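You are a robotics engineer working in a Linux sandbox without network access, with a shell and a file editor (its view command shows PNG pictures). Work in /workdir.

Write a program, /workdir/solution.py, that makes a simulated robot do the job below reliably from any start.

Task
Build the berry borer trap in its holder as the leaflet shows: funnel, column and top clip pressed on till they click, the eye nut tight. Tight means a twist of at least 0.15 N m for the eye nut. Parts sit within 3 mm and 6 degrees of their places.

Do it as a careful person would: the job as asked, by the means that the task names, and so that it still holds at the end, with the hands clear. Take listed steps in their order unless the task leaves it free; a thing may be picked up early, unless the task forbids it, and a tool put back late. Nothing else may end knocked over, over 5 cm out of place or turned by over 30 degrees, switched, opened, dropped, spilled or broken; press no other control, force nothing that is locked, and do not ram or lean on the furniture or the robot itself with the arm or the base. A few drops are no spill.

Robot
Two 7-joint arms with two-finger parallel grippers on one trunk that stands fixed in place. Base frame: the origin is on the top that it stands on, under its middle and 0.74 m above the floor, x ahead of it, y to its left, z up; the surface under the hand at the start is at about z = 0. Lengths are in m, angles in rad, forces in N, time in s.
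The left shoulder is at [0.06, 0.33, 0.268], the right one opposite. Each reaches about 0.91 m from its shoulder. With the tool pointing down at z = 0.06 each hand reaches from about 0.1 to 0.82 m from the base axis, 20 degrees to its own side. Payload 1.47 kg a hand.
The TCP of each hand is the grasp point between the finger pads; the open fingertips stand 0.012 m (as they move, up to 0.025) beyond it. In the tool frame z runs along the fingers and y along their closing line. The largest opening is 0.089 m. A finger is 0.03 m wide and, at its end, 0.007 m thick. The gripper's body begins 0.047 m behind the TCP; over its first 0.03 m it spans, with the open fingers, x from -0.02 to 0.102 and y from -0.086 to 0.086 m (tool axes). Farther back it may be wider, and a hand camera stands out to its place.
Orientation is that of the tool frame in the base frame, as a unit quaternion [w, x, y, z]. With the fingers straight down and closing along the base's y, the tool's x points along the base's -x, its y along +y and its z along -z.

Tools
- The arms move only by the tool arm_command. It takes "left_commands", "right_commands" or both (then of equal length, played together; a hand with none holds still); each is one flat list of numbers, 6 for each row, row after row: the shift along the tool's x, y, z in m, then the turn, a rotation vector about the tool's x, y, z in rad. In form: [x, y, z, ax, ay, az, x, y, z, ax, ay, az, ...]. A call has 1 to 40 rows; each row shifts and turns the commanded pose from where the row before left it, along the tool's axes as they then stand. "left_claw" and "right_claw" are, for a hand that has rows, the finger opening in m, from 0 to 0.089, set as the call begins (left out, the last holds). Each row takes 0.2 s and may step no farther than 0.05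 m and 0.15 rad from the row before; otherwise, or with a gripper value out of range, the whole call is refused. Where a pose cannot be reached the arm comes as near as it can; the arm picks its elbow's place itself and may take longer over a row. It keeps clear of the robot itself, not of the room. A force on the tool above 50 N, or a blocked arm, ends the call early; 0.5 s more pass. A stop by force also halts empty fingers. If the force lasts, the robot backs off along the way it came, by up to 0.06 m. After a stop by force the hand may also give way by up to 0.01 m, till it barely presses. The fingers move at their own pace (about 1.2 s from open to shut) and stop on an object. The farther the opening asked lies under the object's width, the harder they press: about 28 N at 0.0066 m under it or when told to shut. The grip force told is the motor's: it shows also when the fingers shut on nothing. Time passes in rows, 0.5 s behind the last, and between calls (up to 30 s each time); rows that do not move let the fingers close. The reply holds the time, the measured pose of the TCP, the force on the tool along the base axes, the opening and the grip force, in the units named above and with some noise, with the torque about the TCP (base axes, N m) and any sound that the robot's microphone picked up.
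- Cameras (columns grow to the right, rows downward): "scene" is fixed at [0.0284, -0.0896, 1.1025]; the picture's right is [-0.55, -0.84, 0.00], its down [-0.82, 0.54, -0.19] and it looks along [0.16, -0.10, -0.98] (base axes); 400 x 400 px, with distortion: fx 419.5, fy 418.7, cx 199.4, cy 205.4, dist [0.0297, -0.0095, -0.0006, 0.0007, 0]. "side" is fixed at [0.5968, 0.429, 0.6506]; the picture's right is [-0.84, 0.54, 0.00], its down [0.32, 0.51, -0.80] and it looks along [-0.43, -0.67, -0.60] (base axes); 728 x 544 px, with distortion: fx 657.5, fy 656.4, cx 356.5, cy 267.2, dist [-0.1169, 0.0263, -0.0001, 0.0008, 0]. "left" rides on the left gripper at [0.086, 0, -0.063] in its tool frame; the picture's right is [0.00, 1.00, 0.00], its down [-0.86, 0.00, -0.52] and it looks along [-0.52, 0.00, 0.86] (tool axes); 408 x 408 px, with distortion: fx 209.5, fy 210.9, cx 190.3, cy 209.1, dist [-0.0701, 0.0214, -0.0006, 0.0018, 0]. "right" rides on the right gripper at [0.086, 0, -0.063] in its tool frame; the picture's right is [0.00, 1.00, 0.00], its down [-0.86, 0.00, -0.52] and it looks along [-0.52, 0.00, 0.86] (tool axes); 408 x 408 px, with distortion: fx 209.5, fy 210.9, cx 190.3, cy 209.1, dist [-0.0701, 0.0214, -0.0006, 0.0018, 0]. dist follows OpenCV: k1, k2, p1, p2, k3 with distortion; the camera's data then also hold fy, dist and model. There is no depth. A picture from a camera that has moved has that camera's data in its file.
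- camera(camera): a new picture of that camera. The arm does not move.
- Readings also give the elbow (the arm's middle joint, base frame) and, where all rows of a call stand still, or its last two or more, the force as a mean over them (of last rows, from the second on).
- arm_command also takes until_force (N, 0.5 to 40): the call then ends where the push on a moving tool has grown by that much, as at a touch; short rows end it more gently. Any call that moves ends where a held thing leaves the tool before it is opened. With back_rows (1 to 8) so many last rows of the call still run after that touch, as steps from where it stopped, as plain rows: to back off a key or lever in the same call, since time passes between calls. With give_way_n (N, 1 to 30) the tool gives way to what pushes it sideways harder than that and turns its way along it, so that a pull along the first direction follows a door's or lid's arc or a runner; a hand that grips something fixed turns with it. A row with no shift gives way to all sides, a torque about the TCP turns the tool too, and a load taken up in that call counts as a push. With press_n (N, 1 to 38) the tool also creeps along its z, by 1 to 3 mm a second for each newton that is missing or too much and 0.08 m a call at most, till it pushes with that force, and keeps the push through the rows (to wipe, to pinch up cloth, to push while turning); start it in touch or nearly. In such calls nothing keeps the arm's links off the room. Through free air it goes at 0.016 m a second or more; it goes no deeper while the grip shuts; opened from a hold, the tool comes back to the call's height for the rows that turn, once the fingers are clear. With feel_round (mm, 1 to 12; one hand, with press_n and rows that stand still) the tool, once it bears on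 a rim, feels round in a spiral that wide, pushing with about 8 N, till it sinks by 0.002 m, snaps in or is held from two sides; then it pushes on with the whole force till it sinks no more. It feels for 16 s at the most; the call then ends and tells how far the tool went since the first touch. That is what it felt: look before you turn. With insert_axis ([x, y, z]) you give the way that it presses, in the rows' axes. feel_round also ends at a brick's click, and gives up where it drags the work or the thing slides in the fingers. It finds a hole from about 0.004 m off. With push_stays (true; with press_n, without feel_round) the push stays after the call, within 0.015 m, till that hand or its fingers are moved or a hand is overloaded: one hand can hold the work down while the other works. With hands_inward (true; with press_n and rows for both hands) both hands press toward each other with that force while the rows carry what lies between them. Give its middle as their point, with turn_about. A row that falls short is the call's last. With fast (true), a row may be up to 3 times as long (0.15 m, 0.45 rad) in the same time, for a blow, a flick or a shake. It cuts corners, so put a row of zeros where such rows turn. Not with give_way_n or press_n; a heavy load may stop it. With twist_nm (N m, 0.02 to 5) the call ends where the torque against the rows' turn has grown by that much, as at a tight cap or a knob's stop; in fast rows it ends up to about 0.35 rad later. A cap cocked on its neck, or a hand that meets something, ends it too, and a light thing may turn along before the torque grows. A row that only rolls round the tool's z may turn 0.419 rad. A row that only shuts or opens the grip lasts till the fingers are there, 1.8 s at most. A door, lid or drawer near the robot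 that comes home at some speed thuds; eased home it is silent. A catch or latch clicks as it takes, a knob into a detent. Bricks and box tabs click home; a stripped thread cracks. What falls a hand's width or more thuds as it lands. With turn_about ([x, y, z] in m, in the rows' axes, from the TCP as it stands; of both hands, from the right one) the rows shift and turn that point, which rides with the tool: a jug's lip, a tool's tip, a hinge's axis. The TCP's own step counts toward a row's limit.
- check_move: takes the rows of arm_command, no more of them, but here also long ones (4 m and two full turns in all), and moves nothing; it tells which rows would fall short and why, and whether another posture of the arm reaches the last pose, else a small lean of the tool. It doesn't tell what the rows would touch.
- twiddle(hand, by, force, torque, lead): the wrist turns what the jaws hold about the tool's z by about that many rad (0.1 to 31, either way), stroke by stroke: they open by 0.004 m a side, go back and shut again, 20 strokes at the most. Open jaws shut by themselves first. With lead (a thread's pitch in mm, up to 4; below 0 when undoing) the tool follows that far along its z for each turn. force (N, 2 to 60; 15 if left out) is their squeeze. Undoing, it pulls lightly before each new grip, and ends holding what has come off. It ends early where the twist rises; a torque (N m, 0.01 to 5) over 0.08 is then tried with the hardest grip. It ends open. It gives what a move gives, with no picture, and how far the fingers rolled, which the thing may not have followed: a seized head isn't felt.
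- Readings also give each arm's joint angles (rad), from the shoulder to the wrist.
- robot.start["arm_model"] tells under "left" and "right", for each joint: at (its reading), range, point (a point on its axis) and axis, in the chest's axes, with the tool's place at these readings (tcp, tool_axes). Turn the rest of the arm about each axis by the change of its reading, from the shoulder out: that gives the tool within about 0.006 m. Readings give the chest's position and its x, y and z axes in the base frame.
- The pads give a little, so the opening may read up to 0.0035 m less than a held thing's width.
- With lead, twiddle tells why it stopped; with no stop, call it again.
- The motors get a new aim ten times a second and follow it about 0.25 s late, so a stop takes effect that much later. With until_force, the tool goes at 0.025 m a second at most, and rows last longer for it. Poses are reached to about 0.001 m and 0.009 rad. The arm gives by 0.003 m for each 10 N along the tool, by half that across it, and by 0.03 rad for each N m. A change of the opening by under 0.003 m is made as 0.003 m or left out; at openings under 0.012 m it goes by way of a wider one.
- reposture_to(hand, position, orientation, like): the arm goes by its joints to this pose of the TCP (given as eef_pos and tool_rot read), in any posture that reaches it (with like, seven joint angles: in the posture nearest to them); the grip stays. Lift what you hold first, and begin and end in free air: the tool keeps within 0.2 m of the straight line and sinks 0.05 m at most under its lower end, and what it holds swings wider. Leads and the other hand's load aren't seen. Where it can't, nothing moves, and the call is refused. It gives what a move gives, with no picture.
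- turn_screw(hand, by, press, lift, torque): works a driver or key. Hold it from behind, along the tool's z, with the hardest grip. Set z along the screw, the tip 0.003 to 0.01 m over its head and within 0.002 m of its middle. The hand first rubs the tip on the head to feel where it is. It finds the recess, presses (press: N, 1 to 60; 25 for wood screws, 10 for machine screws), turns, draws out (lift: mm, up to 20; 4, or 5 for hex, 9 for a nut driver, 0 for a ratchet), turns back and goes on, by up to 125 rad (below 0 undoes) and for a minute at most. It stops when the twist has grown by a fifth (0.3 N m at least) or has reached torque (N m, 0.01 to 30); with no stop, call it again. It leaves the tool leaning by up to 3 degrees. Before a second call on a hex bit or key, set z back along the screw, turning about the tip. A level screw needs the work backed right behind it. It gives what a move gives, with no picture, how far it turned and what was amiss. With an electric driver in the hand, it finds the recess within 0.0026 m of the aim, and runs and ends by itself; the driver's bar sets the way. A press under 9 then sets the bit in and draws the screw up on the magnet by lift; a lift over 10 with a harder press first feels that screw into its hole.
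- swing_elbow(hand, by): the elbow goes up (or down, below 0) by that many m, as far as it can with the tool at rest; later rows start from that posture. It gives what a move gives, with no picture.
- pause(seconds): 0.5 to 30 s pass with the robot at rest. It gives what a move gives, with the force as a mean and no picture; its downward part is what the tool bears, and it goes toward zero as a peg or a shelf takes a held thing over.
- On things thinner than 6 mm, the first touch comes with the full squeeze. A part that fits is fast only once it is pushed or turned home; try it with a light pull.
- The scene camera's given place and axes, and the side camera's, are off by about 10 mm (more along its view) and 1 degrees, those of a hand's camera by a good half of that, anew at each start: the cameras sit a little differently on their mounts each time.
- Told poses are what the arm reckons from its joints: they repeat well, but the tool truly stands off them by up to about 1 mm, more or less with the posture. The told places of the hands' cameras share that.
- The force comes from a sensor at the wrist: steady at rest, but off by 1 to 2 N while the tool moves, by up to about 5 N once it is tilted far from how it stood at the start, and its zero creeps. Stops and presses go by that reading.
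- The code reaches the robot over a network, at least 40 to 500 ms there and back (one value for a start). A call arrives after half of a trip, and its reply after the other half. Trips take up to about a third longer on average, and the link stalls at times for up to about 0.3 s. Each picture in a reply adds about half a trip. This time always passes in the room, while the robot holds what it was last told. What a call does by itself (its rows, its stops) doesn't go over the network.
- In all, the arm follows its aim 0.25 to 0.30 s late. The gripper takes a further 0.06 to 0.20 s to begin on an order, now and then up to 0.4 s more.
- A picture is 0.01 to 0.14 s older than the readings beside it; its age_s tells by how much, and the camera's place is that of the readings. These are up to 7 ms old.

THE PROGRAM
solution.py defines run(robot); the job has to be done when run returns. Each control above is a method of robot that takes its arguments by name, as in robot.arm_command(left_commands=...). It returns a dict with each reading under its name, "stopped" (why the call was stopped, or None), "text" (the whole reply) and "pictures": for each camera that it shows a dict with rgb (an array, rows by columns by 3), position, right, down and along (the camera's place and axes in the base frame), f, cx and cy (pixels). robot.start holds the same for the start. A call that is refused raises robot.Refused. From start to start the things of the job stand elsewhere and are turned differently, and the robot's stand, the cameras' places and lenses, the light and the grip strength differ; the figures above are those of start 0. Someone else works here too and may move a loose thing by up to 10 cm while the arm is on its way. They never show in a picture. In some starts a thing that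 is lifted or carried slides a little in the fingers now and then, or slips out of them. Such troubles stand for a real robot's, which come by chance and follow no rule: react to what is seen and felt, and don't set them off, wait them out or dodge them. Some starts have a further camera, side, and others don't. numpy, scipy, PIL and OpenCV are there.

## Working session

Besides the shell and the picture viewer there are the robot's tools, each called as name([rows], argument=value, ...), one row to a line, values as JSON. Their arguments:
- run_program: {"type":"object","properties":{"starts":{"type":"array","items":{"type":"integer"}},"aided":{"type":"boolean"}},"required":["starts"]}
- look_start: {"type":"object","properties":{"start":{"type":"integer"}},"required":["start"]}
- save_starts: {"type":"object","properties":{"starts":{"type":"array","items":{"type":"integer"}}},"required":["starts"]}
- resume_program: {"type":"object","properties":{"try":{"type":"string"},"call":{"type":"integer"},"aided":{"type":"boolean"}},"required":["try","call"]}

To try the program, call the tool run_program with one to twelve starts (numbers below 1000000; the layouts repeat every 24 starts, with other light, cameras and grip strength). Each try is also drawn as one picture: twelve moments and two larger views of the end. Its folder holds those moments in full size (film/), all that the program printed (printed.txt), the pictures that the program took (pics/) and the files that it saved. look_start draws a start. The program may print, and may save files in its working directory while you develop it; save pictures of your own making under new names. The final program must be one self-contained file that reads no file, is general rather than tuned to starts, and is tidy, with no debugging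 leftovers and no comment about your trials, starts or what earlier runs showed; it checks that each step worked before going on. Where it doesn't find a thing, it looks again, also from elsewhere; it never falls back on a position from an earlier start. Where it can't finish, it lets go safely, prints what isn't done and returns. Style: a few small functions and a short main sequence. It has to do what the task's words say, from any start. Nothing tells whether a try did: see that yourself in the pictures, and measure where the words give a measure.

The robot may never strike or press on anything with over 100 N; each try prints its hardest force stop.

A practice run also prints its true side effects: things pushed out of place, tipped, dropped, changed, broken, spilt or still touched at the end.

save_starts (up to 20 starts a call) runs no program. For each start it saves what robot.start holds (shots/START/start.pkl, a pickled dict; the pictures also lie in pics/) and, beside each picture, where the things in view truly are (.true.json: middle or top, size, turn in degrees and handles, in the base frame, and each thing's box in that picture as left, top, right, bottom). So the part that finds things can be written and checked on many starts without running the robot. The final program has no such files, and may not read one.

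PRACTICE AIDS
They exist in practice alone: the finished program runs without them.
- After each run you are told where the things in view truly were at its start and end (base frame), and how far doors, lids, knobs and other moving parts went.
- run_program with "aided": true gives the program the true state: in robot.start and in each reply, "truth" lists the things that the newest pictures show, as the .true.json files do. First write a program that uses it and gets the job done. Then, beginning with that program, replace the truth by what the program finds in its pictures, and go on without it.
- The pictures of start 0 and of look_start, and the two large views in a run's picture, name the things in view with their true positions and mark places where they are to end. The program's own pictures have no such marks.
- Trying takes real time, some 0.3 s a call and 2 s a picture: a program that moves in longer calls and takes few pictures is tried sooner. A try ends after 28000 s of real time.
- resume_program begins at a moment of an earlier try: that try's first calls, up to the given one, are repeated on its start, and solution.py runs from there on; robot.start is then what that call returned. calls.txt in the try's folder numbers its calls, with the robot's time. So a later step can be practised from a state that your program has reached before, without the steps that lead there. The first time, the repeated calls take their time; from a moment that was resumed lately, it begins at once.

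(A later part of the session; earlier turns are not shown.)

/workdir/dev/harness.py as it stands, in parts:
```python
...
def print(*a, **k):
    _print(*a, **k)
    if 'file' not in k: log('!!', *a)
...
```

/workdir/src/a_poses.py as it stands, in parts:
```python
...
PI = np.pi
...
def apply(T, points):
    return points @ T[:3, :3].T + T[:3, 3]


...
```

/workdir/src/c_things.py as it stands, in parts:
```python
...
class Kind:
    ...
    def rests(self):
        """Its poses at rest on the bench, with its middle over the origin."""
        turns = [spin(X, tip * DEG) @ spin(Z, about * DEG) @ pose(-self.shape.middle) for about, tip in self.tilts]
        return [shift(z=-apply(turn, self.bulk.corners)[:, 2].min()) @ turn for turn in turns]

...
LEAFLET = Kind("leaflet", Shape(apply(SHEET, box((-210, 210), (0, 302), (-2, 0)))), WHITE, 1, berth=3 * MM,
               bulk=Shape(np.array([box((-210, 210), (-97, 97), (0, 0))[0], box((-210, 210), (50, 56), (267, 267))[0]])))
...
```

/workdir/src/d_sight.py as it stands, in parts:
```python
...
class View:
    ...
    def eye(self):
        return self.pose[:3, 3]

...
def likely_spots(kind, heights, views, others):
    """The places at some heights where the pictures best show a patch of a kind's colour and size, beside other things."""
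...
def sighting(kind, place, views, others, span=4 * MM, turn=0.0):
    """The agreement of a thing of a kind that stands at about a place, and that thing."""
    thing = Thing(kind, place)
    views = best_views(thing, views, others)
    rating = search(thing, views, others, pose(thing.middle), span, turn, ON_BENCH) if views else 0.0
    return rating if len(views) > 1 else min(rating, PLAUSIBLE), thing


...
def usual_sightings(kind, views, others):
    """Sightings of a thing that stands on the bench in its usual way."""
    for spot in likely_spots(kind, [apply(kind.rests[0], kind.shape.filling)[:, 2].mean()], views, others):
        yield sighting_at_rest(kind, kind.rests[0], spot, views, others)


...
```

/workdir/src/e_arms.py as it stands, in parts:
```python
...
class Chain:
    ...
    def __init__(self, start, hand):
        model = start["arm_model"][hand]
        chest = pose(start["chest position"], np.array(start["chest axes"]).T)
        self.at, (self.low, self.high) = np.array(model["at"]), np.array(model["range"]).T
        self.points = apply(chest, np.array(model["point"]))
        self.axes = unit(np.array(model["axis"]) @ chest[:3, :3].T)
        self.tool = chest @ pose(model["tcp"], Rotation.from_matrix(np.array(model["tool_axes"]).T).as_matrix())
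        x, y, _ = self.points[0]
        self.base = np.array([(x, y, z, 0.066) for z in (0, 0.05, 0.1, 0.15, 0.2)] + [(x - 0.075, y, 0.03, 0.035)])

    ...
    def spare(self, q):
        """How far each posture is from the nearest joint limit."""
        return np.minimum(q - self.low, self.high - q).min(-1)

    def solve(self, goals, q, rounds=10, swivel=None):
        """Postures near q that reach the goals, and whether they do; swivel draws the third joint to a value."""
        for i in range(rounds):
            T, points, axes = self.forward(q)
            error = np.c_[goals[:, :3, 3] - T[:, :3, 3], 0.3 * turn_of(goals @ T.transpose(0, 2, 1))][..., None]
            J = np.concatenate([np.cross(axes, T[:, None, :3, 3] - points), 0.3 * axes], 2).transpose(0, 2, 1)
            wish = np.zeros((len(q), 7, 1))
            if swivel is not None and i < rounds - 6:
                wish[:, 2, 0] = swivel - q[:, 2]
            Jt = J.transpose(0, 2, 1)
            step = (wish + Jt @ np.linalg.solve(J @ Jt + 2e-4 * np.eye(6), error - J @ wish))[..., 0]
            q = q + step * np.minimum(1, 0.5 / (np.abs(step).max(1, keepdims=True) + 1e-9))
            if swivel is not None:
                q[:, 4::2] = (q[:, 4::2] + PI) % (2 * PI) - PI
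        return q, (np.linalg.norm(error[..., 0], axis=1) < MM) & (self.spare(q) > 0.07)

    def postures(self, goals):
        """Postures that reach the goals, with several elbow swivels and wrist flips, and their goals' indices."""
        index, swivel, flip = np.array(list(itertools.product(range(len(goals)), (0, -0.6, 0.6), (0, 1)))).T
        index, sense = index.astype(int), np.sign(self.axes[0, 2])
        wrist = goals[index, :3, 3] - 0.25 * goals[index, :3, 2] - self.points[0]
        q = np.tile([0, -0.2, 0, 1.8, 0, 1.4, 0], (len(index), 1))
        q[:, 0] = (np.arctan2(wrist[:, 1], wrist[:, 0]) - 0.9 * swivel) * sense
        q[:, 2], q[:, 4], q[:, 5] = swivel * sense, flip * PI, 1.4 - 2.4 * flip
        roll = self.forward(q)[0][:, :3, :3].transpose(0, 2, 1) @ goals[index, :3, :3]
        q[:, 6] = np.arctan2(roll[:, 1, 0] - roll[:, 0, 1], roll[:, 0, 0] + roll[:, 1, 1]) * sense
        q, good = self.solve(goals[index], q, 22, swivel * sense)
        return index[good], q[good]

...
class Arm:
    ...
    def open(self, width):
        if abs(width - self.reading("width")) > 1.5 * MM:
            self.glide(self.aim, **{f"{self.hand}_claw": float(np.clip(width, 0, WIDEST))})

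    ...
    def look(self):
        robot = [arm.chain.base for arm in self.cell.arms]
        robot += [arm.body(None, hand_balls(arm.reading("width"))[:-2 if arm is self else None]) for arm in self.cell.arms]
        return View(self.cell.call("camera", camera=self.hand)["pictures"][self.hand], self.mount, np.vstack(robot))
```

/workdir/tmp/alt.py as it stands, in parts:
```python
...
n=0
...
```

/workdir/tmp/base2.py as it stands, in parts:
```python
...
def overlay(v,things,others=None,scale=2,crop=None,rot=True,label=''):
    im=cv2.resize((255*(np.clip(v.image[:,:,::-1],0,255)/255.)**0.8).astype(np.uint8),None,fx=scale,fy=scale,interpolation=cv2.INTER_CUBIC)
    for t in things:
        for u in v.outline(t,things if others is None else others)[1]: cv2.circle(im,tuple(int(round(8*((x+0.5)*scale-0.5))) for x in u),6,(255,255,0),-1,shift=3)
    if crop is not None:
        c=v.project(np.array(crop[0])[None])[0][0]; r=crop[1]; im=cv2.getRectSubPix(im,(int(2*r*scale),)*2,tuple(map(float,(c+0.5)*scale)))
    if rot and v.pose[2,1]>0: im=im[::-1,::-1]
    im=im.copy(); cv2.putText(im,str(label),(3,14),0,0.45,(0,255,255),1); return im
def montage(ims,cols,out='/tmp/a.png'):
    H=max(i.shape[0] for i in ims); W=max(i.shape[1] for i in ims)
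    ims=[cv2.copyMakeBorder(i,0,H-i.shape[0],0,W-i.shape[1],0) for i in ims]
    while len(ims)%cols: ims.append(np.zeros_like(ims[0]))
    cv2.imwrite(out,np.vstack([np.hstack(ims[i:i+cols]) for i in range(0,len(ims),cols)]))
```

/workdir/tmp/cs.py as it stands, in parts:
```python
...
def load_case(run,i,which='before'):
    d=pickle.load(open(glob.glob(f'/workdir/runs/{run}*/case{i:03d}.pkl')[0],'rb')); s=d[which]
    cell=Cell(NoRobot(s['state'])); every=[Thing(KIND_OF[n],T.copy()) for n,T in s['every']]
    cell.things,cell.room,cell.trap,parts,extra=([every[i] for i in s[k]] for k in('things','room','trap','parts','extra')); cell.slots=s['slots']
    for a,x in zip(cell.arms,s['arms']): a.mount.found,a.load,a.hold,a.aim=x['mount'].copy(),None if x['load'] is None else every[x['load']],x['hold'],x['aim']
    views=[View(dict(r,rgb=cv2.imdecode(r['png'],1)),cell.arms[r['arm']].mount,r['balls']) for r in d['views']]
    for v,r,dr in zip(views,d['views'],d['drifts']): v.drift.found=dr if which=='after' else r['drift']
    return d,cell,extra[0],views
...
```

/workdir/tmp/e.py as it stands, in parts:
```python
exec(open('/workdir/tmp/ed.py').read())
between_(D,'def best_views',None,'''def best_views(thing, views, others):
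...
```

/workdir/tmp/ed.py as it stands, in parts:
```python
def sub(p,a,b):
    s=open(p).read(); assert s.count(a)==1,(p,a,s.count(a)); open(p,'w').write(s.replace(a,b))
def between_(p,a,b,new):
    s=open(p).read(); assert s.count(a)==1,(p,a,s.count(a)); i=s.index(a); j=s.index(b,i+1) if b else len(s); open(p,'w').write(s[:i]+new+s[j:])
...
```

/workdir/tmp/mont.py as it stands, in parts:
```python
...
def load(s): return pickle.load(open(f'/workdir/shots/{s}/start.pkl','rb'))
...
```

```bash
cd /workdir && cp -r src old/src_034 && cat tmp/ed.py && cat tmp/leaf.py && cat tmp/sn.py && ls; python3 -c "
import pickle
s=pickle.load(open('shots/0/start.pkl','rb'))
print(s['arm_model']['left']['range'], s['arm_model']['right']['range'])
print(s['arm_model']['left']['axis'])
"
```

```text
def sub(p,a,b):
    s=open(p).read(); assert s.count(a)==1,(p,a,s.count(a)); open(p,'w').write(s.replace(a,b))
def between_(p,a,b,new):
    s=open(p).read(); assert s.count(a)==1,(p,a,s.count(a)); i=s.index(a); j=s.index(b,i+1) if b else len(s); open(p,'w').write(s[:i]+new+s[j:])
A,B,C,D,E,F,G=['/workdir/src/'+f for f in 'a_poses.py b_shapes.py c_things.py d_sight.py e_arms.py f_cell.py g_job.py'.split()]
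exec(open('/workdir/tmp/sn.py').read())
import re
for run,i in [('034_start141',1)]+[(f.split('/')[-2],0) for f in sorted(glob.glob('/workdir/runs/03[14]*/case000.pkl'))]:
    d,cell,part,views=load_case(run,i,'before'); views=views[:8]
    true=([t for t in cell.things if t.kind is LEAFLET] or [part])[0]
    for a in cell.arms: a.mount.found=np.zeros(6)
    for v in views: v.drift.found=np.zeros(6)
    t0=time.time()
    print(run,[(round(float(r),2),int(1000*np.linalg.norm(t.middle-true.middle)),int(gap(t.pose,true.pose)[1]/DEG)) for r,t in usual_sightings(LEAFLET,views,cell.things[:1])],round(time.time()-t0,1))
exec(open('/workdir/tmp/cs.py').read().split("if __name__")[0])
def load_snap(run,i):
    s=pickle.load(open(glob.glob(f'/workdir/runs/{run}*/snap{i if isinstance(i,str) else "%02d"%i}.pkl')[0],'rb'))
    cell=Cell(NoRobot(s['state'])); every=[Thing(KIND_OF[n],T.copy()) for n,T in s['every']]
    cell.things,cell.room,cell.trap,parts=([every[i] for i in s[k]] for k in('things','room','trap','parts')); cell.slots=s['slots']
    for a,x in zip(cell.arms,s['arms']): a.mount.found,a.load,a.hold,a.aim,a.failures=x['mount'].copy(),None if x['load'] is None else every[x['load']],x['hold'],x['aim'],x['failures']
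    return cell,parts
def topmap(cell,balls=(),out='/tmp/a.png',k=900):
    im=np.full((int(1.4*k),int(1.3*k),3),255,np.uint8); f=lambda p:np.stack([(p[...,0]+0.2)*k,(0.6-p[...,1])*k],-1).astype(np.int32)
    for t in cell.things+cell.room[1:2]:
        for so in t.kind.bulk.solids: cv2.polylines(im,[cv2.convexHull(f(apply(t.pose,so.reshape(-1,3))))],True,(0,0,0),1)
    for b in list(balls)+[a.chain.base[i] for a in cell.arms for i in(0,5)]: cv2.circle(im,tuple(map(int,f(b))),int(b[3]*k),(0,0,255),1)
    cv2.imwrite(out,im)
build.sh
dev
old
pics
runs
shots
solution.py
src
start0
tmp
[[-3.05433, 3.05433], [-2.02458, 2.05949], [-3.05433, 3.05433], [-0.05236, 3.15905], [-3.05433, 3.05433], [-1.65806, 3.10669], [-3.05433, 3.05433]] [[-3.05433, 3.05433], [-2.02458, 2.05949], [-3.05433, 3.05433], [-0.05236, 3.15905], [-3.05433, 3.05433], [-1.65806, 3.10669], [-3.05433, 3.05433]]
[[0.0, 0.0, -1.0], [0.7028, 0.7114, 0.0], [-0.0479, 0.0473, -0.9977], [0.7504, 0.661, -0.0047], [-0.6537, 0.7432, 0.1423], [0.7507, 0.6606, -0.0016], [0.0009, 0.0014, 1.0]]
```

```bash
cd /workdir && cat tmp/hobench.py; cat tmp/dropbench.py; cat dev/harness.py
```

```text
# mock mount of dropped parts with slips
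exec(open('/workdir/tmp/dropbench.py').read().split("if __name__")[0])
exec(open('/workdir/dev/mock.py').read().split("class View")[0])
class View:
    def __init__(s,T,mount,balls): s.pose=T; s.eye=T[:3,3]
Cell.see_again=lambda *a:True
def is_seated(*a): return True
def see_load(cell,arm,views):
    if SL['n']>0 and SL['rng'].random()<0.7:
        SL['n']-=1; r=SL['rng']; c=shift(z=tip_depth(arm.reading('width'))-0.005)
        arm.hold=c@shift(r.normal()*0.003,0,abs(r.normal())*0.002)@spin(Y,r.normal()*0.3)@inv(c)@arm.hold; arm.load.pose=arm.tool@arm.hold; LOG.append('slip')
    return True
Cell.see_load=see_load
def seek(cell,t,places=()):
    t.pose=pose(t.middle*[1,1,0])@spin(Z,SL['rng'].uniform(0,7))@t.kind.rests[SL['rng'].integers(len(t.kind.rests))]; cell.things.append(t)
Cell.seek=seek
_grasp,_pd=grasp,put_down
def grasp(arm,part,grip):
    arm.cell.robot.next_width=grip['width']; _grasp(arm,part,grip); arm.cell.robot.next_width=0; LOG.append(arm.hand[0].upper())
def put_down(cell,arm):
    p=arm.load; _pd(cell,arm); LOG.append('down')
    if min(abs(lean_of(p.pose)-lean_of(r)) for r in p.kind.rests)>0.05: cell.things.remove(p); seek(cell,p)
_print=print
def print(*a,**k): LOG.append('['+str(a[0]).replace('the ','')+']')
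def setup(seed):
    global LOG,SL
    cell,step,part,near=scene(seed); m=Mock(0); m.start=cell.state; LOG=[]; SL=dict(n=seed%3,rng=np.random.default_rng(seed))
    for a in cell.arms: h=a.hand; m.ch[h]=a.chain; m.q[h]=a.posture; m.w[h]=float(a.reading('width')); m.cmd[h]=m.T(h)
    cell.robot=m; cell.state.update(m.reply())
    for a in cell.arms: a.aim=a.tool
    return cell,step,part,near
if sys.argv[0].endswith('hobench.py'):
  for seed in eval(sys.argv[1]):
    cell,step,part,near=setup(seed); t=time.time(); info=f"{seed} {part.name} {lean_of(part.pose)/DEG:.0f}"
    try: mount(cell,step,part)
    except Trouble as e: LOG.append('FAILED')
    if any('[' in l and 'open' not in l for l in LOG) or time.time()-t>60: _print(info,f'{time.time()-t:.0f}s',' '.join(LOG).replace(part.name+' ',''),flush=True)
exec(open('/workdir/tmp/sn.py').read())
RUNS=['029_start103','029_start104','029_start105','029_start108','029_start109','029_start110','029_start111','029_start112','029_start5','030_start115','030_start116']
def scene(seed):
    rng=np.random.default_rng(seed); i=[0,1,2,3,4,6,8,9,10,11][seed%10]
    cell,parts=load_snap(RUNS[rng.integers(len(RUNS))],i); step=STEPS[i]
    parts=sorted(parts,key=lambda p:[s.kind for s in STEPS].index(p.kind)); part=next(p for p in parts if p.kind is step.kind and p not in cell.trap)
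    for a in cell.arms: a.failures=[]
    kind=part.kind; obst=cell.obstacles(part)[1:]; bases=np.vstack([a.chain.base for a in cell.arms])
    pts=np.c_[kind.shape.edges[0],np.zeros(len(kind.shape.edges[0]))][::3]
    def room(T): b=carried(T,pts); return min([room_among(b,[o],0.05)+o.kind.berth for o in obst]+[room_between(b,bases)])
    while True:
        s=rng.random(); p=(s*part.middle+(1-s)*cell.trap[0].middle+rng.normal(size=3)*0.12)*[1,1,0]
        if p[0]<-0.05: continue
        rest=spin(Z,rng.uniform(0,7))@kind.rests[rng.integers(len(kind.rests))]
        if room(pose(p)@rest)<0: continue
        d=rng.normal(size=3)*[1,1,0]*0.08  # it rolls on till it meets something
        n=int(np.linalg.norm(d)/0.002)+1
        for k in range(n):
            if room(pose(p+d/n)@rest)<0: break
            p=p+d/n
        part.pose=pose(p)@rest
        b=carried(part.pose,pts); near=min([(room_among(b,[o],0.2)+o.kind.berth,o.name) for o in obst]+[(room_between(b,bases),'base')])
        return cell,step,part,near
if __name__=='__main__' and sys.argv[0].endswith('dropbench.py'):
    bad=0;seeds=eval(sys.argv[1])
    for seed in seeds:
        cell,step,part,near=scene(seed); t=time.time()
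        c,arm,grips=plan_pick(cell,step,part)
        if not len(grips):
            bad+=1; t=time.time(); c2,_,g2=plan_rough_pick(cell,part)
            print(seed,part.name,'lean',round(lean_of(part.pose)/DEG),(part.middle*1000).round(),near[1],round(float(near[0])*1000),'| rough:',len(g2),round(c2,1),round(time.time()-t,1),flush=True)
    print('bad',bad,'of',len(seeds))


# ================================================================ dev harness (not in the final program)
import json, pickle, time, os, sys, traceback, glob
np.set_printoptions(precision=4, suppress=True, linewidth=200)
KIND_OF = {v.name: v for v in list(globals().values()) if isinstance(v, Kind)}
DEV = dict(resume=None, stop=None, n=0, parts=[], cases=0, after=None, t0=time.process_time())
_trace = None
def log(*a):
    global _trace
    if _trace is None: _trace = open('trace.txt', 'w')
    print(*a, file=_trace, flush=True)
def stack_names():
    return '>'.join(f.name for f in traceback.extract_stack()[:-2] if f.name in globals() or f.name in dir(Arm) + dir(Cell))
class Tap:
    def __init__(s, robot): s.robot, s.start, s.Refused = robot, robot.start, robot.Refused
    def __getattr__(s, name):
        f = getattr(s.robot, name)
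        def g(**k):
            who = stack_names().split('mount>')[-1].split('survey>')[-1].replace('>go_to_any>travel','>go').replace('>glide','').replace('persist>', '').replace('set_part>', '').replace('>go_by_joints', '').replace('>run_joints', '').replace('>_dev_steer', '').replace('>call', '').replace('>steer', '').replace('>find_way>go_by_joints', '')
            hand = k.get('hand') or k.get('camera') or ('left' if 'left_commands' in k else 'right')
            opts = {a: (np.round(b, 4).tolist() if not isinstance(b, str) else b) for a, b in k.items() if a not in ('hand', 'camera', 'position', 'orientation', 'like') and 'commands' not in a}
            rows = np.reshape(k.get(hand + '_commands', []), (-1, 6))
            if len(rows) > 1 or rows.any(): opts['rows'] = f"{len(rows)}:{(rows.sum(0)[:3] * 1000).round(1).tolist()}{(rows.sum(0)[3:] / DEG).round(1).tolist()}"
            cpu = time.process_time() - DEV.get('cpu', 0); last = DEV.get('last', s.start)
            leg = dict(hand=hand, left=last['left_joint angles'], right=last['right_joint angles'], like=k.get('like'), w=(last['left_width'], last['right_width']))
            try: r = f(**k)
            except s.robot.Refused as e:
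                if name == 'reposture_to': print(json.dumps(dict(leg, refused=str(e))), file=open('legs.txt', 'a'))
                log('   REFUSED', name, hand, who, str(e)[:160]); raise
            finally: DEV['cpu'] = time.process_time()
            if name == 'reposture_to': print(json.dumps(dict(leg, dt=r['clock'] - last['clock'] - min(cpu, 30), got=r[hand + '_joint angles'])), file=open('legs.txt', 'a'))
            if name != 'camera': DEV['last'] = r
            DEV['n'] += 1
            extra = ''
            if name != 'camera':
                extra = f"t{r['clock']:.0f} p{(np.array(r[hand + '_eef_pos']) * 1000).round(1).tolist()} w{r[hand + '_width'] * 1000:.1f} F{r[hand + '_force']}" + (f" T{r[hand + '_wrist_torque']}" if 'twist_nm' in k or name == 'twiddle' else '')
                notes = [l for l in r['text'].splitlines() if not l.startswith(('left_', 'right_', 'chest', 'clock', 'truth')) and 'joints allow' not in l]
                extra += ' ' + ' | '.join(notes).replace("the force on the tool changed by as much as was asked; the commanded pose now lies on the row's line, as far along as the tool got",'FORCE')[:260]
            log(DEV['n'], name[:6], hand[0].upper(), who, opts or '', extra)
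            return r
        return g
_view_init = View.__init__
def _init(self, picture, mount, robot_balls):
    _view_init(self, picture, mount, robot_balls)
    self.raw = dict({k: v for k, v in picture.items() if k != 'rgb'}, png=cv2.imencode('.png', picture['rgb'])[1], balls=robot_balls, n=DEV['n'])
View.__init__ = _init
def snapshot(cell, extra=()):
    every = list({id(t): t for t in cell.things + cell.room + cell.trap + DEV['parts'] + list(extra)}.values())
    ix = lambda ts: [every.index(t) for t in ts]
    return dict(every=[(t.name, t.pose.copy()) for t in every], things=ix(cell.things), room=ix(cell.room), trap=ix(cell.trap), parts=ix(DEV['parts']), extra=ix(extra),
                slots=cell.slots, state={k: v for k, v in cell.state.items() if k != 'pictures'}, n=DEV['n'],
                arms=[dict(mount=a.mount.found.copy(), load=every.index(a.load) if a.load else None, hold=a.hold, aim=a.aim, failures=list(a.failures)) for a in cell.arms])
def restore(cell, s):
    every = [Thing(KIND_OF[n], T.copy()) for n, T in s['every']]
    cell.things, cell.room, cell.trap, DEV['parts'], extra = ([every[i] for i in s[k]] for k in ('things', 'room', 'trap', 'parts', 'extra'))
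    cell.slots = s['slots']
    for a, d in zip(cell.arms, s['arms']):
        a.mount.found, a.load, a.hold, a.aim, a.failures = d['mount'].copy(), None if d['load'] is None else every[d['load']], d['hold'], d['aim'], d['failures']
    return extra
def pack(cell, views): return [dict(v.raw, arm=[a.mount for a in cell.arms].index(v.mount), drift=v.drift.found.copy()) for v in views]
def case(kind, cell, part, views, call, **more):
    d = dict(kind=kind, before=snapshot(cell, [part]), views=pack(cell, views), who=stack_names(), **more)
    before, t = part.pose.copy(), time.process_time()
    DEV['ratings'] = []
    result = call()
    d.update(after=snapshot(cell, [part]), result=result, drifts=[v.drift.found.copy() for v in views], ratings=DEV['ratings'])
    DEV['cases'] += 1
    pickle.dump(d, open(f"case{DEV['cases']:03d}.pkl", 'wb'))
    D = inv(before) @ part.pose
    log(f"   CASE {DEV['cases']} {kind} {part.name}: {result} ratings {np.round(DEV['ratings'], 2).tolist()} moved {((part.middle - apply(before, part.kind.shape.middle)) * 1000).round(1).tolist()} turned {(turn_of(D) / DEG).round(1).tolist()} cpu {time.process_time() - t:.1f}")
    return result
_search = search
def search(*a, **k):
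    r = _search(*a, **k); DEV.setdefault('ratings', []).append(r); return r
_see_again, _see_load, _is_seated, _survey, _mount, _run, _find = Cell.see_again, Cell.see_load, is_seated, Cell.survey, mount, run, Cell.find
Cell.see_again = lambda cell, part, views: case('again', cell, part, views, lambda: _see_again(cell, part, views))
Cell.see_load = lambda cell, arm, views: case('load', cell, arm.load, views, lambda: _see_load(cell, arm, views))
def is_seated(cell, step, part, views): return case('seated', cell, part, views, lambda: _is_seated(cell, step, part, views), step=DEV['step'])
_seek, _best_sighting = Cell.seek, best_sighting
def _dev_find(cell, kind, views):
    DEV['ratings'] = []; DEV['views'] = views; DEV['cell'] = cell
    thing = _find(cell, kind, views)
    log(f"   FOUND {thing.name} at {(thing.middle * 1000).round().tolist()} lean {lean_of(thing.pose) / DEG:.0f} best {max(DEV['ratings'], default=0):.2f} of {len(DEV['ratings'])}")
    return thing
Cell.find = _dev_find
def best_sighting(kind, places, spots, views, others):
    t, cell = time.process_time(), DEV['cell']
    rating, thing = _best_sighting(kind, places, spots, views, others)
    if thing:
        DEV['cases'] += 1; s = snapshot(cell, [thing]); views = views[:3] + views[3:][-9:]
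        pickle.dump(dict(kind='find', before=s, after=s, views=pack(cell, views), drifts=[v.drift.found.copy() for v in views], places=places, spots=spots, result=None, ratings=[rating], who=''), open(f"case{DEV['cases']:03d}.pkl", 'wb'))
        log(f"   CASE {DEV['cases']} SIGHT {kind.name} {rating:.2f} at {(thing.middle * 1000).round().tolist()} lean {lean_of(thing.pose) / DEG:.0f} spots {len(spots)} cpu {time.process_time() - t:.0f}")
    return rating, thing
_steer, _grasp = Arm.steer, grasp
def grasp(arm, part, grip):
    _grasp(arm, part, grip)
    if DEV.get('drop') and id(part) not in DEV.setdefault('dropped', set()):
        DEV['dropped'].add(id(part)); rng = DEV.setdefault('rng', np.random.default_rng(int(1e6 * abs(part.middle[0])) + DEV.get('seed', 0)))
        DEV['fuse'] = rng.choice([1, 1, 2, 2, 2, 3, 3, 4]) if rng.random() < DEV['drop'].get(part.name, DEV['drop'].get('*', 0)) else 0
def _dev_steer(arm, goal, control, **k):
    r = _steer(arm, goal, control, **k)
    if DEV.get('fuse') and arm.load and not arm.other.load:
        DEV['fuse'] -= 1
        if not DEV['fuse']:
            print(f"DROP {arm.load.name} from {(arm.load.middle * 1000).round().tolist()}")
            arm.open(arm.reading('width') + 0.012); arm.glide(arm.aim @ shift(z=-0.02)); arm.open(0)
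    return r
Arm.steer = _dev_steer
def _dev_survey(cell, kinds):
    if DEV['resume']:
        restore(cell, DEV['snap']); DEV['parts'].sort(key=lambda p: cell.trap.index(p) if p in cell.trap else 99)
    else:
        DEV['parts'] = _survey(cell, kinds)
        pickle.dump(dict(kind='survey', before=snapshot(cell, cell.trap), after=snapshot(cell, cell.trap), views=pack(cell, DEV['views']), drifts=[v.drift.found.copy() for v in DEV['views']], result=None, ratings=[], who=''), open('case000.pkl', 'wb'))
        log('   MOUNTS', [(a.mount.found * a.mount.spread * [1e3, 1e3, 1e3, 57, 57, 57]).round(1).tolist() for a in cell.arms])
    return DEV['parts']
Cell.survey = _dev_survey
class Halt(BaseException): pass
ALL_STEPS = list(STEPS)
def mount(cell, step, part):
    i = DEV['step'] = ALL_STEPS.index(step)
    if DEV['resume'] and i < DEV['resume'][1]: return
    DEV['cell'] = cell
    pickle.dump(snapshot(cell), open(f'snap{i:02d}.pkl', 'wb'))
    log(f"== STEP {i} {step.kind.name} after call {DEV['n']} clock {cell.state['clock']:.0f} cpu {time.process_time() - DEV['t0']:.0f}")
    if DEV['stop'] == i:
        if DEV['after']: DEV['after'](cell, step, part)
        raise Halt
    return _mount(cell, step, part)
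_print = print
def print(*a, **k):
    _print(*a, **k)
    if 'file' not in k: log('!!', *a)
def run(robot):
    tap = Tap(robot)
    if DEV['resume']:
        folder, i, *end = DEV['resume']
        DEV['snap'] = pickle.load(open(glob.glob(f'/workdir/runs/{folder}*/snap' + ('end' if end else f'{i:02d}') + '.pkl')[0], 'rb'))
        tap.start = dict(DEV['snap']['state'], **robot.start); DEV['n'] = DEV['snap']['n']; DEV['step'] = i
        if i: globals()['clear_holder'] = lambda *a: None
    try: _run(tap)
    except Halt: pass
    except Exception:
        log(traceback.format_exc()); raise
    finally:
        log(f"== END calls {DEV['n']} cpu {time.process_time() - DEV['t0']:.0f}")
        if 'cell' in DEV: pickle.dump(snapshot(DEV['cell']), open('snapend.pkl', 'wb'))
```

```bash
cd /workdir && cat > /tmp/e1.py <<'EOF'
exec(open('/workdir/tmp/ed.py').read())
sub(E,'''        self.points = apply(chest, np.array(model["point"]))
''','''        self.low[1::2] = -0.9, 0.35, 0.15  # shoulder, elbow and wrist keep off their singular postures
        self.points = apply(chest, np.array(model["point"]))
''')
sub(E,'''            if swivel is not None:
                q[:, 4::2] = (q[:, 4::2] + PI) % (2 * PI) - PI
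''','''            if swivel is not None:
                q[:, 4::2] = (q[:, 4::2] + PI * (q[:, 5:6] > 0)) % (2 * PI) - PI
                q[:, 5] = np.abs(q[:, 5])
''')
between_(E,'''    def postures(self, goals):''','''        roll = self.forward''','''    def postures(self, goals):
        """Postures that reach the goals, with several swivels of the elbow, and their goals' indices."""
        index, swivel = np.repeat(np.arange(len(goals)), 3), np.tile([0, -0.6, 0.6], len(goals))
        wrist, sense = goals[index, :3, 3] - 0.25 * goals[index, :3, 2] - self.points[0], np.sign(self.axes[0, 2])
        q = np.tile([0, -0.2, 0, 1.8, 0, 1.4, 0], (len(index), 1))
        q[:, 0], q[:, 2] = (np.arctan2(wrist[:, 1], wrist[:, 0]) - 0.9 * swivel) * sense, swivel * sense
''')
EOF
python3 /tmp/e1.py; cat > /tmp/t1.py <<'EOF'
import pickle, glob, time, numpy as np
def load(d):
    g={}; exec(''.join(open(f).read() for f in sorted(glob.glob(d+'/[a-y]_*.py'))),g); return g
import sys, types
o=load('/workdir/old/src_034'); n=load('/workdir/src')
s=pickle.load(open('/workdir/shots/0/start.pkl','rb'))
from scipy.spatial.transform import Rotation
rng=np.random.default_rng(0)
for hand in ('left','right'):
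  for name,spread in (('down',0.5),('any',3)):
    G=np.tile(np.eye(4),(2000,1,1)); G[:,:3,3]=rng.uniform((0.05,-0.5,0.0),(0.65,0.4,0.4),(2000,3))
    G[:,:3,:3]=(Rotation.from_rotvec(rng.normal(size=(2000,3))*[spread,spread,0])*Rotation.from_rotvec([np.pi,0,0])*Rotation.from_rotvec(rng.uniform(-3.14,3.14,(2000,1))*[0,0,1])).as_matrix()
    out=[]
    for g in (o,n):
        c=g['Chain'](s,hand); t=time.time(); i,q=c.postures(G); out.append((set(i),time.time()-t,i,q))
    i,q=out[0][2:]; ok=set(i[c.spare(q)>0.07])
    print(hand,name,len(out[0][0]),len(out[1][0]),'old within new limits',len(ok),'missed',len(ok-out[1][0]),round(out[0][1],1),round(out[1][1],1))
print(c.points.round(3))
EOF
export OMP_NUM_THREADS=1 OPENBLAS_NUM_THREADS=1; python3 /tmp/t1.py
```

```text
left down 1395 1177 old within new limits 1180 missed 3 1.4 0.7
left any 1251 1115 old within new limits 1142 missed 28 1.3 0.7
right down 1630 1384 old within new limits 1384 missed 2 1.4 0.7
right any 1425 1283 old within new limits 1301 missed 22 1.4 0.7
[[ 0.06  -0.33   0.268]
 [ 0.06  -0.33   0.268]
 [ 0.065 -0.248  0.549]
 [ 0.079 -0.297  0.563]
 [ 0.168 -0.636  0.561]
 [ 0.168 -0.636  0.561]
 [ 0.186 -0.71   0.464]]
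```

```bash
cd /workdir && cat tmp/alt.py; cat >> /tmp/t1.py <<'EOF'
spread=0.5
G[:,:3,:3]=(Rotation.from_rotvec(rng.normal(size=(2000,3))*[spread,spread,0])*Rotation.from_rotvec([np.pi,0,0])*Rotation.from_rotvec(rng.uniform(-3.14,3.14,(2000,1))*[0,0,1])).as_matrix()
i,q=o['Chain'](s,hand).postures(G); j,_=n['Chain'](s,hand).postures(G)
lost=~np.isin(i,j)
print('q2',(q[lost,1]<-0.83).mean(),'q4',(q[lost,3]<0.42).mean(),'q6',(q[lost,5]<0.22).mean(), (abs(q[lost,5])<0.22).mean())
r=np.linalg.norm(G[:,:2,3]-c.points[0,:2],axis=1)
for k in np.flatnonzero(lost)[:60:3]: print(G[i[k],:3,3].round(2),r[i[k]].round(2),G[i[k],:3,2].round(2),q[k].round(2))
EOF
export OMP_NUM_THREADS=1 OPENBLAS_NUM_THREADS=1; python3 /tmp/t1.py | tail -21
```

```text
exec(open('/workdir/tmp/sn.py').read())
n=0
for f in sorted(glob.glob('/workdir/runs/*/legs.txt')):
    legs=[json.loads(l) for l in open(f)]
    for i,d in enumerate(legs):
        if 'got' not in d: continue
        n+=1; a,b,g=map(np.array,(d[d['hand']],d['like'],d['got']))
        e=g-b; e2=e.copy(); e2[0]=e[0]+e[2]; e2[2]=e[2]*0.4; e2[4]=e[4]*0.5; e2[6]*=0.5
        if np.abs(e2).max()>0.15:
            s=(g-a)@(b-a)/((b-a)@(b-a)); off=np.abs(a+s*(b-a)-g).max()
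            if off>0.3: print(f.split('/')[-2],i,d['hand'][0],a.round(1),b.round(1),g.round(1),d['w'],'refused before' if 'refused' in legs[i-1] else '')
print(n)
q2 0.5 q4 0.0032679738562091504 q6 0.5675381263616558 0.0718954248366013
[ 0.1  -0.31  0.36] 0.04 [-0.23  0.5  -0.84] [-0.88 -1.12 -0.01  2.43  0.2   2.39  0.75]
[ 0.19 -0.12  0.38] 0.25 [ 0.36 -0.2  -0.91] [ 2.47 -0.91 -0.52  2.16 -0.69  2.14 -2.5 ]
[ 0.16 -0.36  0.04] 0.1 [-0.08 -0.33 -0.94] [ 0.65 -0.01  0.    2.95  2.69 -0.52 -0.65]
[0.18 0.32 0.18] 0.66 [-0.16  0.68 -0.72] [ 1.16  0.68  0.    1.35 -2.33 -0.61  0.23]
[ 0.17 -0.23  0.36] 0.15 [ 0.65  0.12 -0.75] [ 2.25 -1.41  0.07  2.63 -0.69  2.18 -0.4 ]
[ 0.31 -0.16  0.38] 0.3 [ 0.53  0.45 -0.72] [ 0.52 -1.25  0.    2.76  0.16  0.88 -1.83]
[ 0.31 -0.16  0.38] 0.3 [ 0.53  0.45 -0.72] [ 1.46 -0.85 -0.3   2.31  2.48 -1.01  2.19]
[ 0.11 -0.19  0.21] 0.15 [-0.12  0.14 -0.98] [ 0.92 -1.42 -0.    2.96  0.17  1.57  0.89]
[ 0.11 -0.19  0.21] 0.15 [-0.12  0.14 -0.98] [ 1.91 -0.84 -0.5   2.67  2.87 -1.13 -1.53]
[ 0.6  -0.17  0.25] 0.57 [ 0.6   0.29 -0.75] [ 0.15  0.23  0.    1.77 -2.7  -0.48 -0.92]
[ 0.6  -0.17  0.25] 0.57 [ 0.6   0.29 -0.75] [-0.27 -0.02  0.6   2.31  0.65  0.15  2.12]
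[ 0.18 -0.49  0.19] 0.21 [ 0.39 -0.11 -0.91] [-2.12 -1.63  0.49  3.01  0.92  1.81 -2.38]
[ 0.27 -0.2   0.32] 0.24 [ 0.28 -0.1  -0.96] [ 0.87 -0.41  0.    2.19  2.85 -1.28 -2.18]
[ 0.27 -0.2   0.32] 0.24 [ 0.28 -0.1  -0.96] [-0.14 -1.22  0.51  2.55  0.35  1.48  0.15]
[ 0.19 -0.23  0.28] 0.16 [ 0.46  0.15 -0.87] [ 1.34 -1.72  0.02  2.91 -0.41  1.66 -2.36]
[ 0.11 -0.25  0.15] 0.1 [-0.44  0.28 -0.85] [ 0.01 -0.25 -0.    2.83 -2.81 -1.07  1.33]
[ 0.11 -0.25  0.15] 0.1 [-0.44  0.28 -0.85] [-0.68 -0.32  0.6   2.85 -2.7  -1.14  1.11]
[ 0.2  -0.44  0.22] 0.18 [ 0.28 -0.07 -0.96] [ 0.06 -0.92 -0.41  2.67  2.76 -1.06  0.83]
[ 0.37 -0.46  0.27] 0.34 [ 0.34 -0.31 -0.89] [-0.31 -0.85  0.    2.76 -0.26  0.81 -2.65]
[ 0.37 -0.46  0.27] 0.34 [ 0.34 -0.31 -0.89] [ 0.67 -0.45 -0.59  2.32  2.41 -0.98  1.09]
```

```bash
cd /workdir && export OMP_NUM_THREADS=1 OPENBLAS_NUM_THREADS=1; python3 tmp/alt.py | cut -c1-170 | tail -32; cat > /tmp/t2.py <<'EOF'
import json,glob,numpy as np
L=[json.loads(l) for f in sorted(glob.glob('/workdir/runs/03*/legs.txt')) for l in open(f)]
b=np.array([d['like'] for d in L]); ref=np.array(['refused' in d for d in L])
print(len(L),ref.mean())
for name,m in (('q2<-.83',b[:,1]<-.83),('q2<-1',b[:,1]<-1),('q2<-1.2',b[:,1]<-1.2),('q4',b[:,3]<.42),('|q6|',abs(b[:,5])<.22),('q6 neg',b[:,5]<-.22)): print(name,m.sum(),ref[m].sum())
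EOF
python3 /tmp/t2.py
```

```text
022_start5 44 r [ 0.9  0.1  0.1  2.2 -0.5  1.8  2.7] [ 0.8 -1.6  0.1  2.7  0.2  1.3  1.4] [ 1.8 -1.   0.1  2.3  2.5 -1.3 -0.8] [0.0891, 0.0491] 
026_start0 107 l [ 0.6 -0.1  0.1  2.3  1.5  1.1 -0.7] [ 1.1  0.  -0.2  2.4  0.4  1.4  0.1] [0.7 0.  0.2 2.4 0.4 1.4 0.1] [0.0883, 0.0429] 
026_start5 84 l [-0.6 -0.1  0.7  2.   0.7  2.2 -0. ] [ 0.1 -0.9  0.2  2.3  1.3  0.7  1.1] [ 0.1 -0.5 -0.1  1.9 -1.9 -0.9 -2.1] [0.0888, 0.0027] refused before
026_start6 130 r [ 0.2  0.   0.1  2.2  0.7  1.2 -1.1] [ 0.9  0.  -0.   2.1  0.5  1.4 -1.5] [ 0.6  0.   0.4  2.1  0.5  1.4 -1.5] [0.0632, 0.0628] 
026_start6 132 r [ 0.6 -0.   0.4  2.   0.5  1.5 -1.4] [-0.6 -0.   0.   2.1 -0.   1.2 -0.6] [-0.3 -0.  -0.4  2.1 -0.1  1.2 -0.6] [0.0632, 0.0628] 
026_start8 158 r [ 0.7 -0.6  0.   2.4  0.   1.4  0.4] [ 1.5 -1.3  0.6  2.1  0.1  1.7 -0.7] [ 0.5  0.6  3.   2.  -0.7  2.3  0.6] [0.0888, 0.0436] 
029_start104 32 l [ 0.8 -0.6  0.2  1.7 -2.2 -0.9  0.4] [ 1.3 -0.1 -0.1  1.6 -1.5 -0.2 -0.6] [ 0.8 -0.1  0.3  1.4 -2.1 -0.2 -0. ] [0.0127, 0.0887] refused before
029_start106 86 r [-0.2 -0.8 -0.6  2.2 -0.4  1.6 -1.1] [ 0.2 -1.3  0.2  1.9 -0.3  1.9 -1.3] [ 1.2 -1.   0.4  1.8 -0.7  2.4 -0.6] [0.0028, 0.0886] 
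029_start106 87 r [ 1.2 -1.   0.4  1.8 -0.7  2.4 -0.6] [ 1.  -1.3  0.6  2.  -0.5  1.7 -1.8] [ 2.3 -0.5  0.4  1.9 -1.1  2.5 -1.1] [0.0028, 0.0886] 
029_start112 441 l [ 1.1  0.   0.   2.8 -0.2 -0.9 -1.3] [ 0.7 -0.9 -0.2  2.8 -0.1 -0.2 -1.1] [ 0.8 -0.9 -0.   2.7  0.9 -0.2 -1.9] [0.0888, 0.0296] 
029_start5 78 l [-0.1 -0.6  0.   2.2  0.   1.5  1.6] [ 0.9 -0.2 -0.   2.6  0.  -0.8 -1.5] [ 2.6 -0.9 -1.1  2.5  0.7 -1.1 -2.8] [0.0888, 0.0157] 
031_start117 55 r [ 0.2  0.8 -0.   1.2  0.   1.1  0.6] [-0.   0.6  0.1  1.5  1.5  1.4 -1.6] [ 0.3  0.4 -0.   1.8  0.5  0.5 -0.3] [0.0889, 0.0361] 
031_start118 101 r [-0.5 -0.9  0.   2.6  0.7  1.8  1.1] [ 1.1 -1.3 -0.1  2.4 -0.4  1.7 -2.4] [ 0.6 -1.3 -0.   2.4 -0.2  1.6 -2.8] [0.016, 0.0888] 
031_start120 775 l [ 0.9  0.7 -1.   0.4 -0.5  1.3 -2.6] [ 0.4  0.9 -0.8  0.2  0.   2.2 -2.9] [ 0.6  0.6 -0.6  0.6 -0.3  2.  -2.7] [0.0029, 0.0169] refused before
031_start126 71 r [-0.7 -0.6 -0.   2.2 -0.   1.5 -1.5] [-0.5 -1.1 -0.2  1.8 -0.4  1.3 -2.5] [-1.4 -0.4 -0.4  1.  -2.5 -1.6  0. ] [0.0028, 0.0887] 
031_start128 101 l [ 1.1 -0.6 -0.   2.8  2.7  0.3  2.1] [-0.2 -0.9  0.5  1.9  0.5  1.6  2.4] [ 0.2 -0.8  0.4  1.9  0.2  1.5  2.7] [0.0883, 0.0288] 
031_start128 114 l [ 0.3 -1.   0.1  2.5  0.1  1.7 -1.4] [ 0.5 -1.3  0.6  2.5 -1.5  0.3 -0.1] [ 1.  -1.1  0.5  2.5 -1.7  0.8 -0.2] [0.0883, 0.022] 
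034_start136 57 l [ 1.2 -0.1  0.   2.4 -0.6  0.4  1. ] [ 0.9  0.7  0.   1.9 -0.2 -1.  -0.7] [ 1.9  0.3 -0.7  2.1 -0.7  0.4  1.2] [0.036, 0.0889] refused before
6722
4654 0.1431027073485174
q2<-.83 159 29
q2<-1 50 12
q2<-1.2 14 2
q4 34 15
|q6| 50 10
q6 neg 197 87
```

```bash
cd /workdir && export OMP_NUM_THREADS=1 OPENBLAS_NUM_THREADS=1; cat tmp/cs.py | head -40; head -40 runs/034_start141*/trace.txt | cut -c1-200; ls runs/034_start141*/ runs/034_start141*/pics | head -50
```

```text
# view cases: cs.py RUN case [case...]
exec(open('/workdir/tmp/base2.py').read())
KIND_OF={v.name:v for v in KINDS}
class NoRobot:
    def __init__(s,st): s.start=st
def load_case(run,i,which='before'):
    d=pickle.load(open(glob.glob(f'/workdir/runs/{run}*/case{i:03d}.pkl')[0],'rb')); s=d[which]
    cell=Cell(NoRobot(s['state'])); every=[Thing(KIND_OF[n],T.copy()) for n,T in s['every']]
    cell.things,cell.room,cell.trap,parts,extra=([every[i] for i in s[k]] for k in('things','room','trap','parts','extra')); cell.slots=s['slots']
    for a,x in zip(cell.arms,s['arms']): a.mount.found,a.load,a.hold,a.aim=x['mount'].copy(),None if x['load'] is None else every[x['load']],x['hold'],x['aim']
    views=[View(dict(r,rgb=cv2.imdecode(r['png'],1)),cell.arms[r['arm']].mount,r['balls']) for r in d['views']]
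    for v,r,dr in zip(views,d['views'],d['drifts']): v.drift.found=dr if which=='after' else r['drift']
    return d,cell,extra[0],views
def tiles(cell,part,views,label='',size=400,raw=False,span=1.0):
    ims=[]
    for v in views:
        r=max(18,span*(part.kind.shape.radius+0.02)*210/np.linalg.norm(v.eye-part.middle)); r=min(r,200)
        ths=[] if raw else list({id(t):t for t in cell.trap+[part]}.values())
        ims.append(cv2.resize(overlay(v,ths,cell.things,scale=size/2/r,crop=(part.middle,r),label=label),(size,size)))
    return ims
if __name__=='__main__' and sys.argv[0].endswith('cs.py'):
    ims=[]; raw='raw' in sys.argv; args=[a for a in sys.argv[2:] if a!='raw']
    for i in args:
        d,cell,part,views=load_case(sys.argv[1],int(i),'after')
        ims+=tiles(cell,part,views[-4:],f"{i} {d['kind']} {np.round(d['ratings'][-1:],2)}")
        if raw: ims+=tiles(cell,part,views[-4:],'',raw=True)
    montage(ims,4)
1 arm_co L panorama {'rows': '5:[0.0, 0.0, -106.1][0.0, 0.0, 0.0]'} t2 p[387.8, 52.3, 399.6] w88.8 F[0.2, 0.1, -0.2] 
2 arm_co R panorama {'rows': '6:[0.0, 0.0, -133.6][0.0, 0.0, 0.0]'} t4 p[496.1, -329.3, 400.7] w88.8 F[0.2, -1.2, -0.2] 
3 repost L panorama>go  t8 p[319.9, 205.1, 399.6] w88.8 F[0.1, -0.2, 0.1] 
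4 camera L panorama>look  
5 repost R panorama>go  t12 p[320.1, -204.5, 399.5] w88.8 F[0.0, -0.6, -0.5] 
6 camera R panorama>look  
7 repost L panorama>go  t16 p[320.3, 204.7, 399.6] w88.8 F[0.1, 0.0, -0.1] 
8 camera L panorama>look  
9 repost R panorama>go  t18 p[320.2, -204.5, 399.7] w88.8 F[0.3, -1.1, -0.3] 
10 camera R panorama>look  
11 repost L panorama>go  t25 p[320.0, 204.5, 400.3] w88.8 F[0.1, 0.0, 0.0] 
12 camera L panorama>look  
13 repost R panorama>go  t28 p[320.2, -204.7, 399.9] w88.8 F[0.0, -0.7, 0.1] 
14 camera R panorama>look  
15 repost L panorama>go  t30 p[319.9, 204.5, 400.1] w88.8 F[0.0, -0.1, -0.1] 
16 camera L panorama>look  
17 repost R panorama>go  t36 p[319.7, -204.8, 400.1] w88.8 F[0.1, -0.8, 0.0] 
18 camera R panorama>look  
19 repost L _dev_find>find>seek>look_round>look_at>go  t42 p[529.1, 154.0, 299.8] w88.8 F[0.0, 0.2, 0.1] 
20 camera L _dev_find>find>seek>look_round>look_at>look  
21 repost L _dev_find>find>seek>look_round>look_at>go  t45 p[647.4, 104.7, 300.6] w88.8 F[0.1, -0.1, 0.0] 
22 camera L _dev_find>find>seek>look_round>look_at>look  
23 repost L _dev_find>find>seek>look_round>look_at>go  t48 p[578.3, 104.5, 300.1] w88.8 F[0.1, -0.1, 0.0] 
24 camera L _dev_find>find>seek>look_round>look_at>look  
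   CASE 1 SIGHT leaflet 0.36 at [617.0, 191.0, 134.0] lean 0 spots 1 cpu 0
25 repost R _dev_find>find>seek>look_round>look_at>go  t51 p[490.0, 29.5, 382.6] w88.8 F[0.0, -1.1, -0.1] 
26 camera R _dev_find>find>seek>look_round>look_at>look  
27 repost L _dev_find>find>seek>look_round>look_at>go_to_any>make_room>retire>go  t53 p[497.4, 394.1, 354.8] w88.8 F[2.0, -4.2, 0.0] stops so far: 1, the hardest at 100 N | stopped (left hand): the fo
28 repost L _dev_find>find>seek>look_round>look_at>go_to_any>make_room>retire>go  t55 p[578.4, 105.1, 300.0] w88.8 F[0.1, -0.2, 0.0] stops so far: 1, the hardest at 100 N
!! Stopped: the left arm was stopped on its way (stopped (left hand): the force on the tool passed its limit at 100 N (the readings are from after the stop); the commanded pose is now the measured one
29 repost L run>run>stand_clear>retire>go  t57 p[497.7, 394.4, 354.3] w88.8 F[0.2, -3.5, -0.6] stops so far: 2, the hardest at 101 N | stopped (left hand): the force on the tool passed its limit at 10
30 repost L run>run>stand_clear>retire>go  t58 p[579.3, 105.6, 299.1] w88.8 F[-0.1, 0.1, -0.2] stops so far: 2, the hardest at 101 N
!! the left arm was stopped on its way (stopped (left hand): the force on the tool passed its limit at 101 N (the readings are from after the stop); the commanded pose is now the measured one)
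31 repost R run>run>stand_clear>retire>go  t61 p[376.1, -294.6, 529.3] w88.8 F[0.2, -0.7, -0.2] stops so far: 2, the hardest at 101 N
32 repost R run>run>stand_clear>retire>go  t63 p[272.8, -541.8, 350.4] w88.8 F[-0.2, -0.3, 0.0] stops so far: 2, the hardest at 101 N
== END calls 32 cpu 6
runs/034_start141/:
calls.txt
case001.pkl
film
film.png
legs.txt
pics
printed.txt
snapend.pkl
solution.py
trace.txt

runs/034_start141/pics:
000_left.json
000_left.png
000_right.json
000_right.png
000_scene.json
000_scene.png
000_side.json
000_side.png
005_left.json
005_left.png
007_right.json
007_right.png
010_left.json
010_left.png
012_right.json
012_right.png
015_left.json
015_left.png
017_right.json
017_right.png
020_left.json
020_left.png
023_right.json
023_right.png
026_left.json
026_left.png
028_left.json
028_left.png
031_left.json
031_left.png
033_right.json
033_right.png
```

```bash
cd /workdir && export OMP_NUM_THREADS=1 OPENBLAS_NUM_THREADS=1; cat > /tmp/t3.py <<'EOF'
exec(open('/workdir/tmp/sn.py').read())
d,cell,part,views=load_case('034_start141',1,'before'); views=views[:8]
print(part.middle, cell.things)
kind=LEAFLET
h=apply(kind.rests[0], kind.shape.filling)[:, 2].mean(); print(h)
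print(likely_spots(kind,[h],views,cell.things))
print([(round(float(r),2),t.middle) for r,t in usual_sightings(LEAFLET,views,cell.things[:1])])
montage([overlay(v,[part],cell.things,scale=1) for v in views],4)
EOF
python3 /tmp/t3.py
```

```text
[0.6169 0.1908 0.1341] [Thing(kind=Kind(name='camera mast', shape=<__main__.Shape object at 0x7f25332b03c0>, colour=None, symmetry=4, tilts=((0, 0),), pinches=(), rolls=False, reversible=False, berth=0.005, bulk=<__main__.Shape object at 0x7f25332b03c0>), pose=array([[1., 0., 0., 0.],
       [0., 1., 0., 0.],
       [0., 0., 1., 0.],
       [0., 0., 0., 1.]]))]
0.12446409409726056
[[0.6334 0.2144 0.1245]
 [0.3224 0.5772 0.1245]]
[(0.35, array([0.6172, 0.1911, 0.1342])), (0.15, array([0.4766, 0.4513, 0.1342]))]
```

View /tmp/a.png

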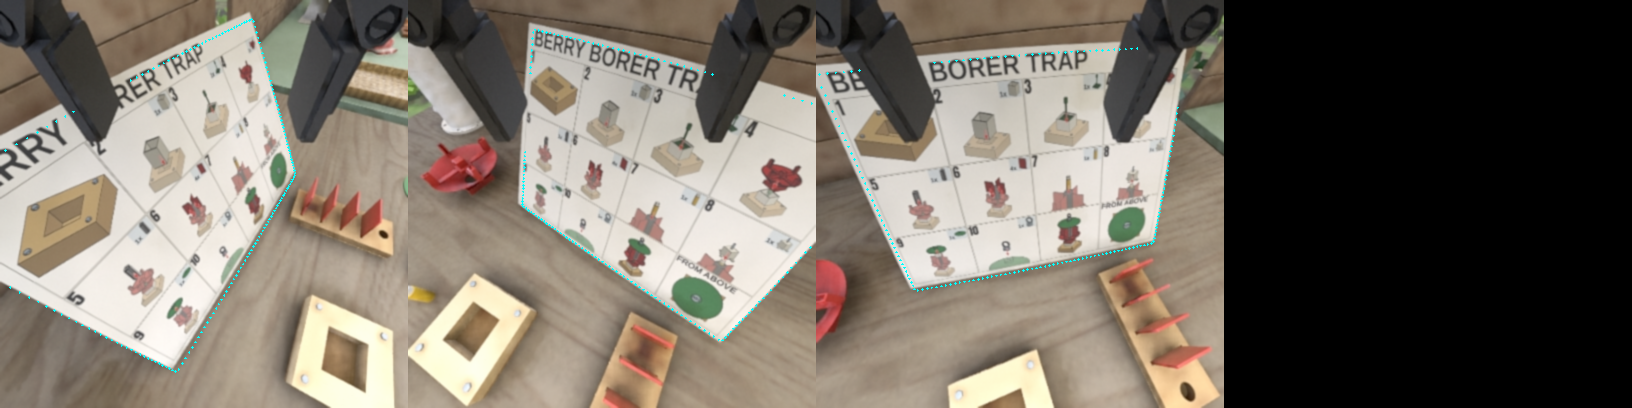

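```bash
cd /workdir && export OMP_NUM_THREADS=1 OPENBLAS_NUM_THREADS=1; cat > tmp/pano141.py <<'EOF'
exec(open('/workdir/tmp/sn.py').read())
def pano141():
    d,cell,part,_=load_case('034_start141',1,'before')
    legs=[json.loads(l) for l in open('/workdir/runs/034_start141/legs.txt')][:8]
    views=[]
    for leg,f in zip(legs,sorted(glob.glob('/workdir/runs/034_start141/pics/0*.json'))[4:]):
        for h in ('left','right'): cell.state[h+'_joint angles']=leg[h]
        cell.state[leg['hand']+'_joint angles']=leg['got']
        arm=cell.arms[leg['hand']=='right']; pic=json.load(open(f)); pic['rgb']=cv2.imread(f[:-4]+'png')[...,::-1]
        cell.call=lambda *a,**k: dict(pictures={arm.hand:pic}); views.append(arm.look())
    return cell,part,views
EOF
cat > /tmp/t3.py <<'EOF'
exec(open('/workdir/tmp/pano141.py').read())
cell,part,views=pano141()
kind=LEAFLET
h=apply(kind.rests[0], kind.shape.filling)[:, 2].mean(); print(h)
print(likely_spots(kind,[h],views,cell.things))
S=list(usual_sightings(LEAFLET,views,cell.things[:1]))
print([(round(float(r),2),t.middle) for r,t in S])
print(sighting(kind,part.pose,views,cell.things)[0])
montage([overlay(v,[S[0][1]],cell.things,scale=1) for v in views],4)
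EOF
python3 /tmp/t3.py
```

```text
0.12446409409726056
[[ 0.5556  0.2403  0.1245]
 [ 0.0373 -0.1485  0.1245]
 [ 0.0373  0.1366  0.1245]
 [ 0.3742 -0.2003  0.1245]]
[(0.28, array([0.6139, 0.1915, 0.1342])), (0.05, array([-0.0761, -0.2467,  0.1342])), (0.07, array([-0.0531,  0.1923,  0.1342])), (0.05, array([ 0.2348, -0.268 ,  0.1342]))]
0.3384409042429297
```

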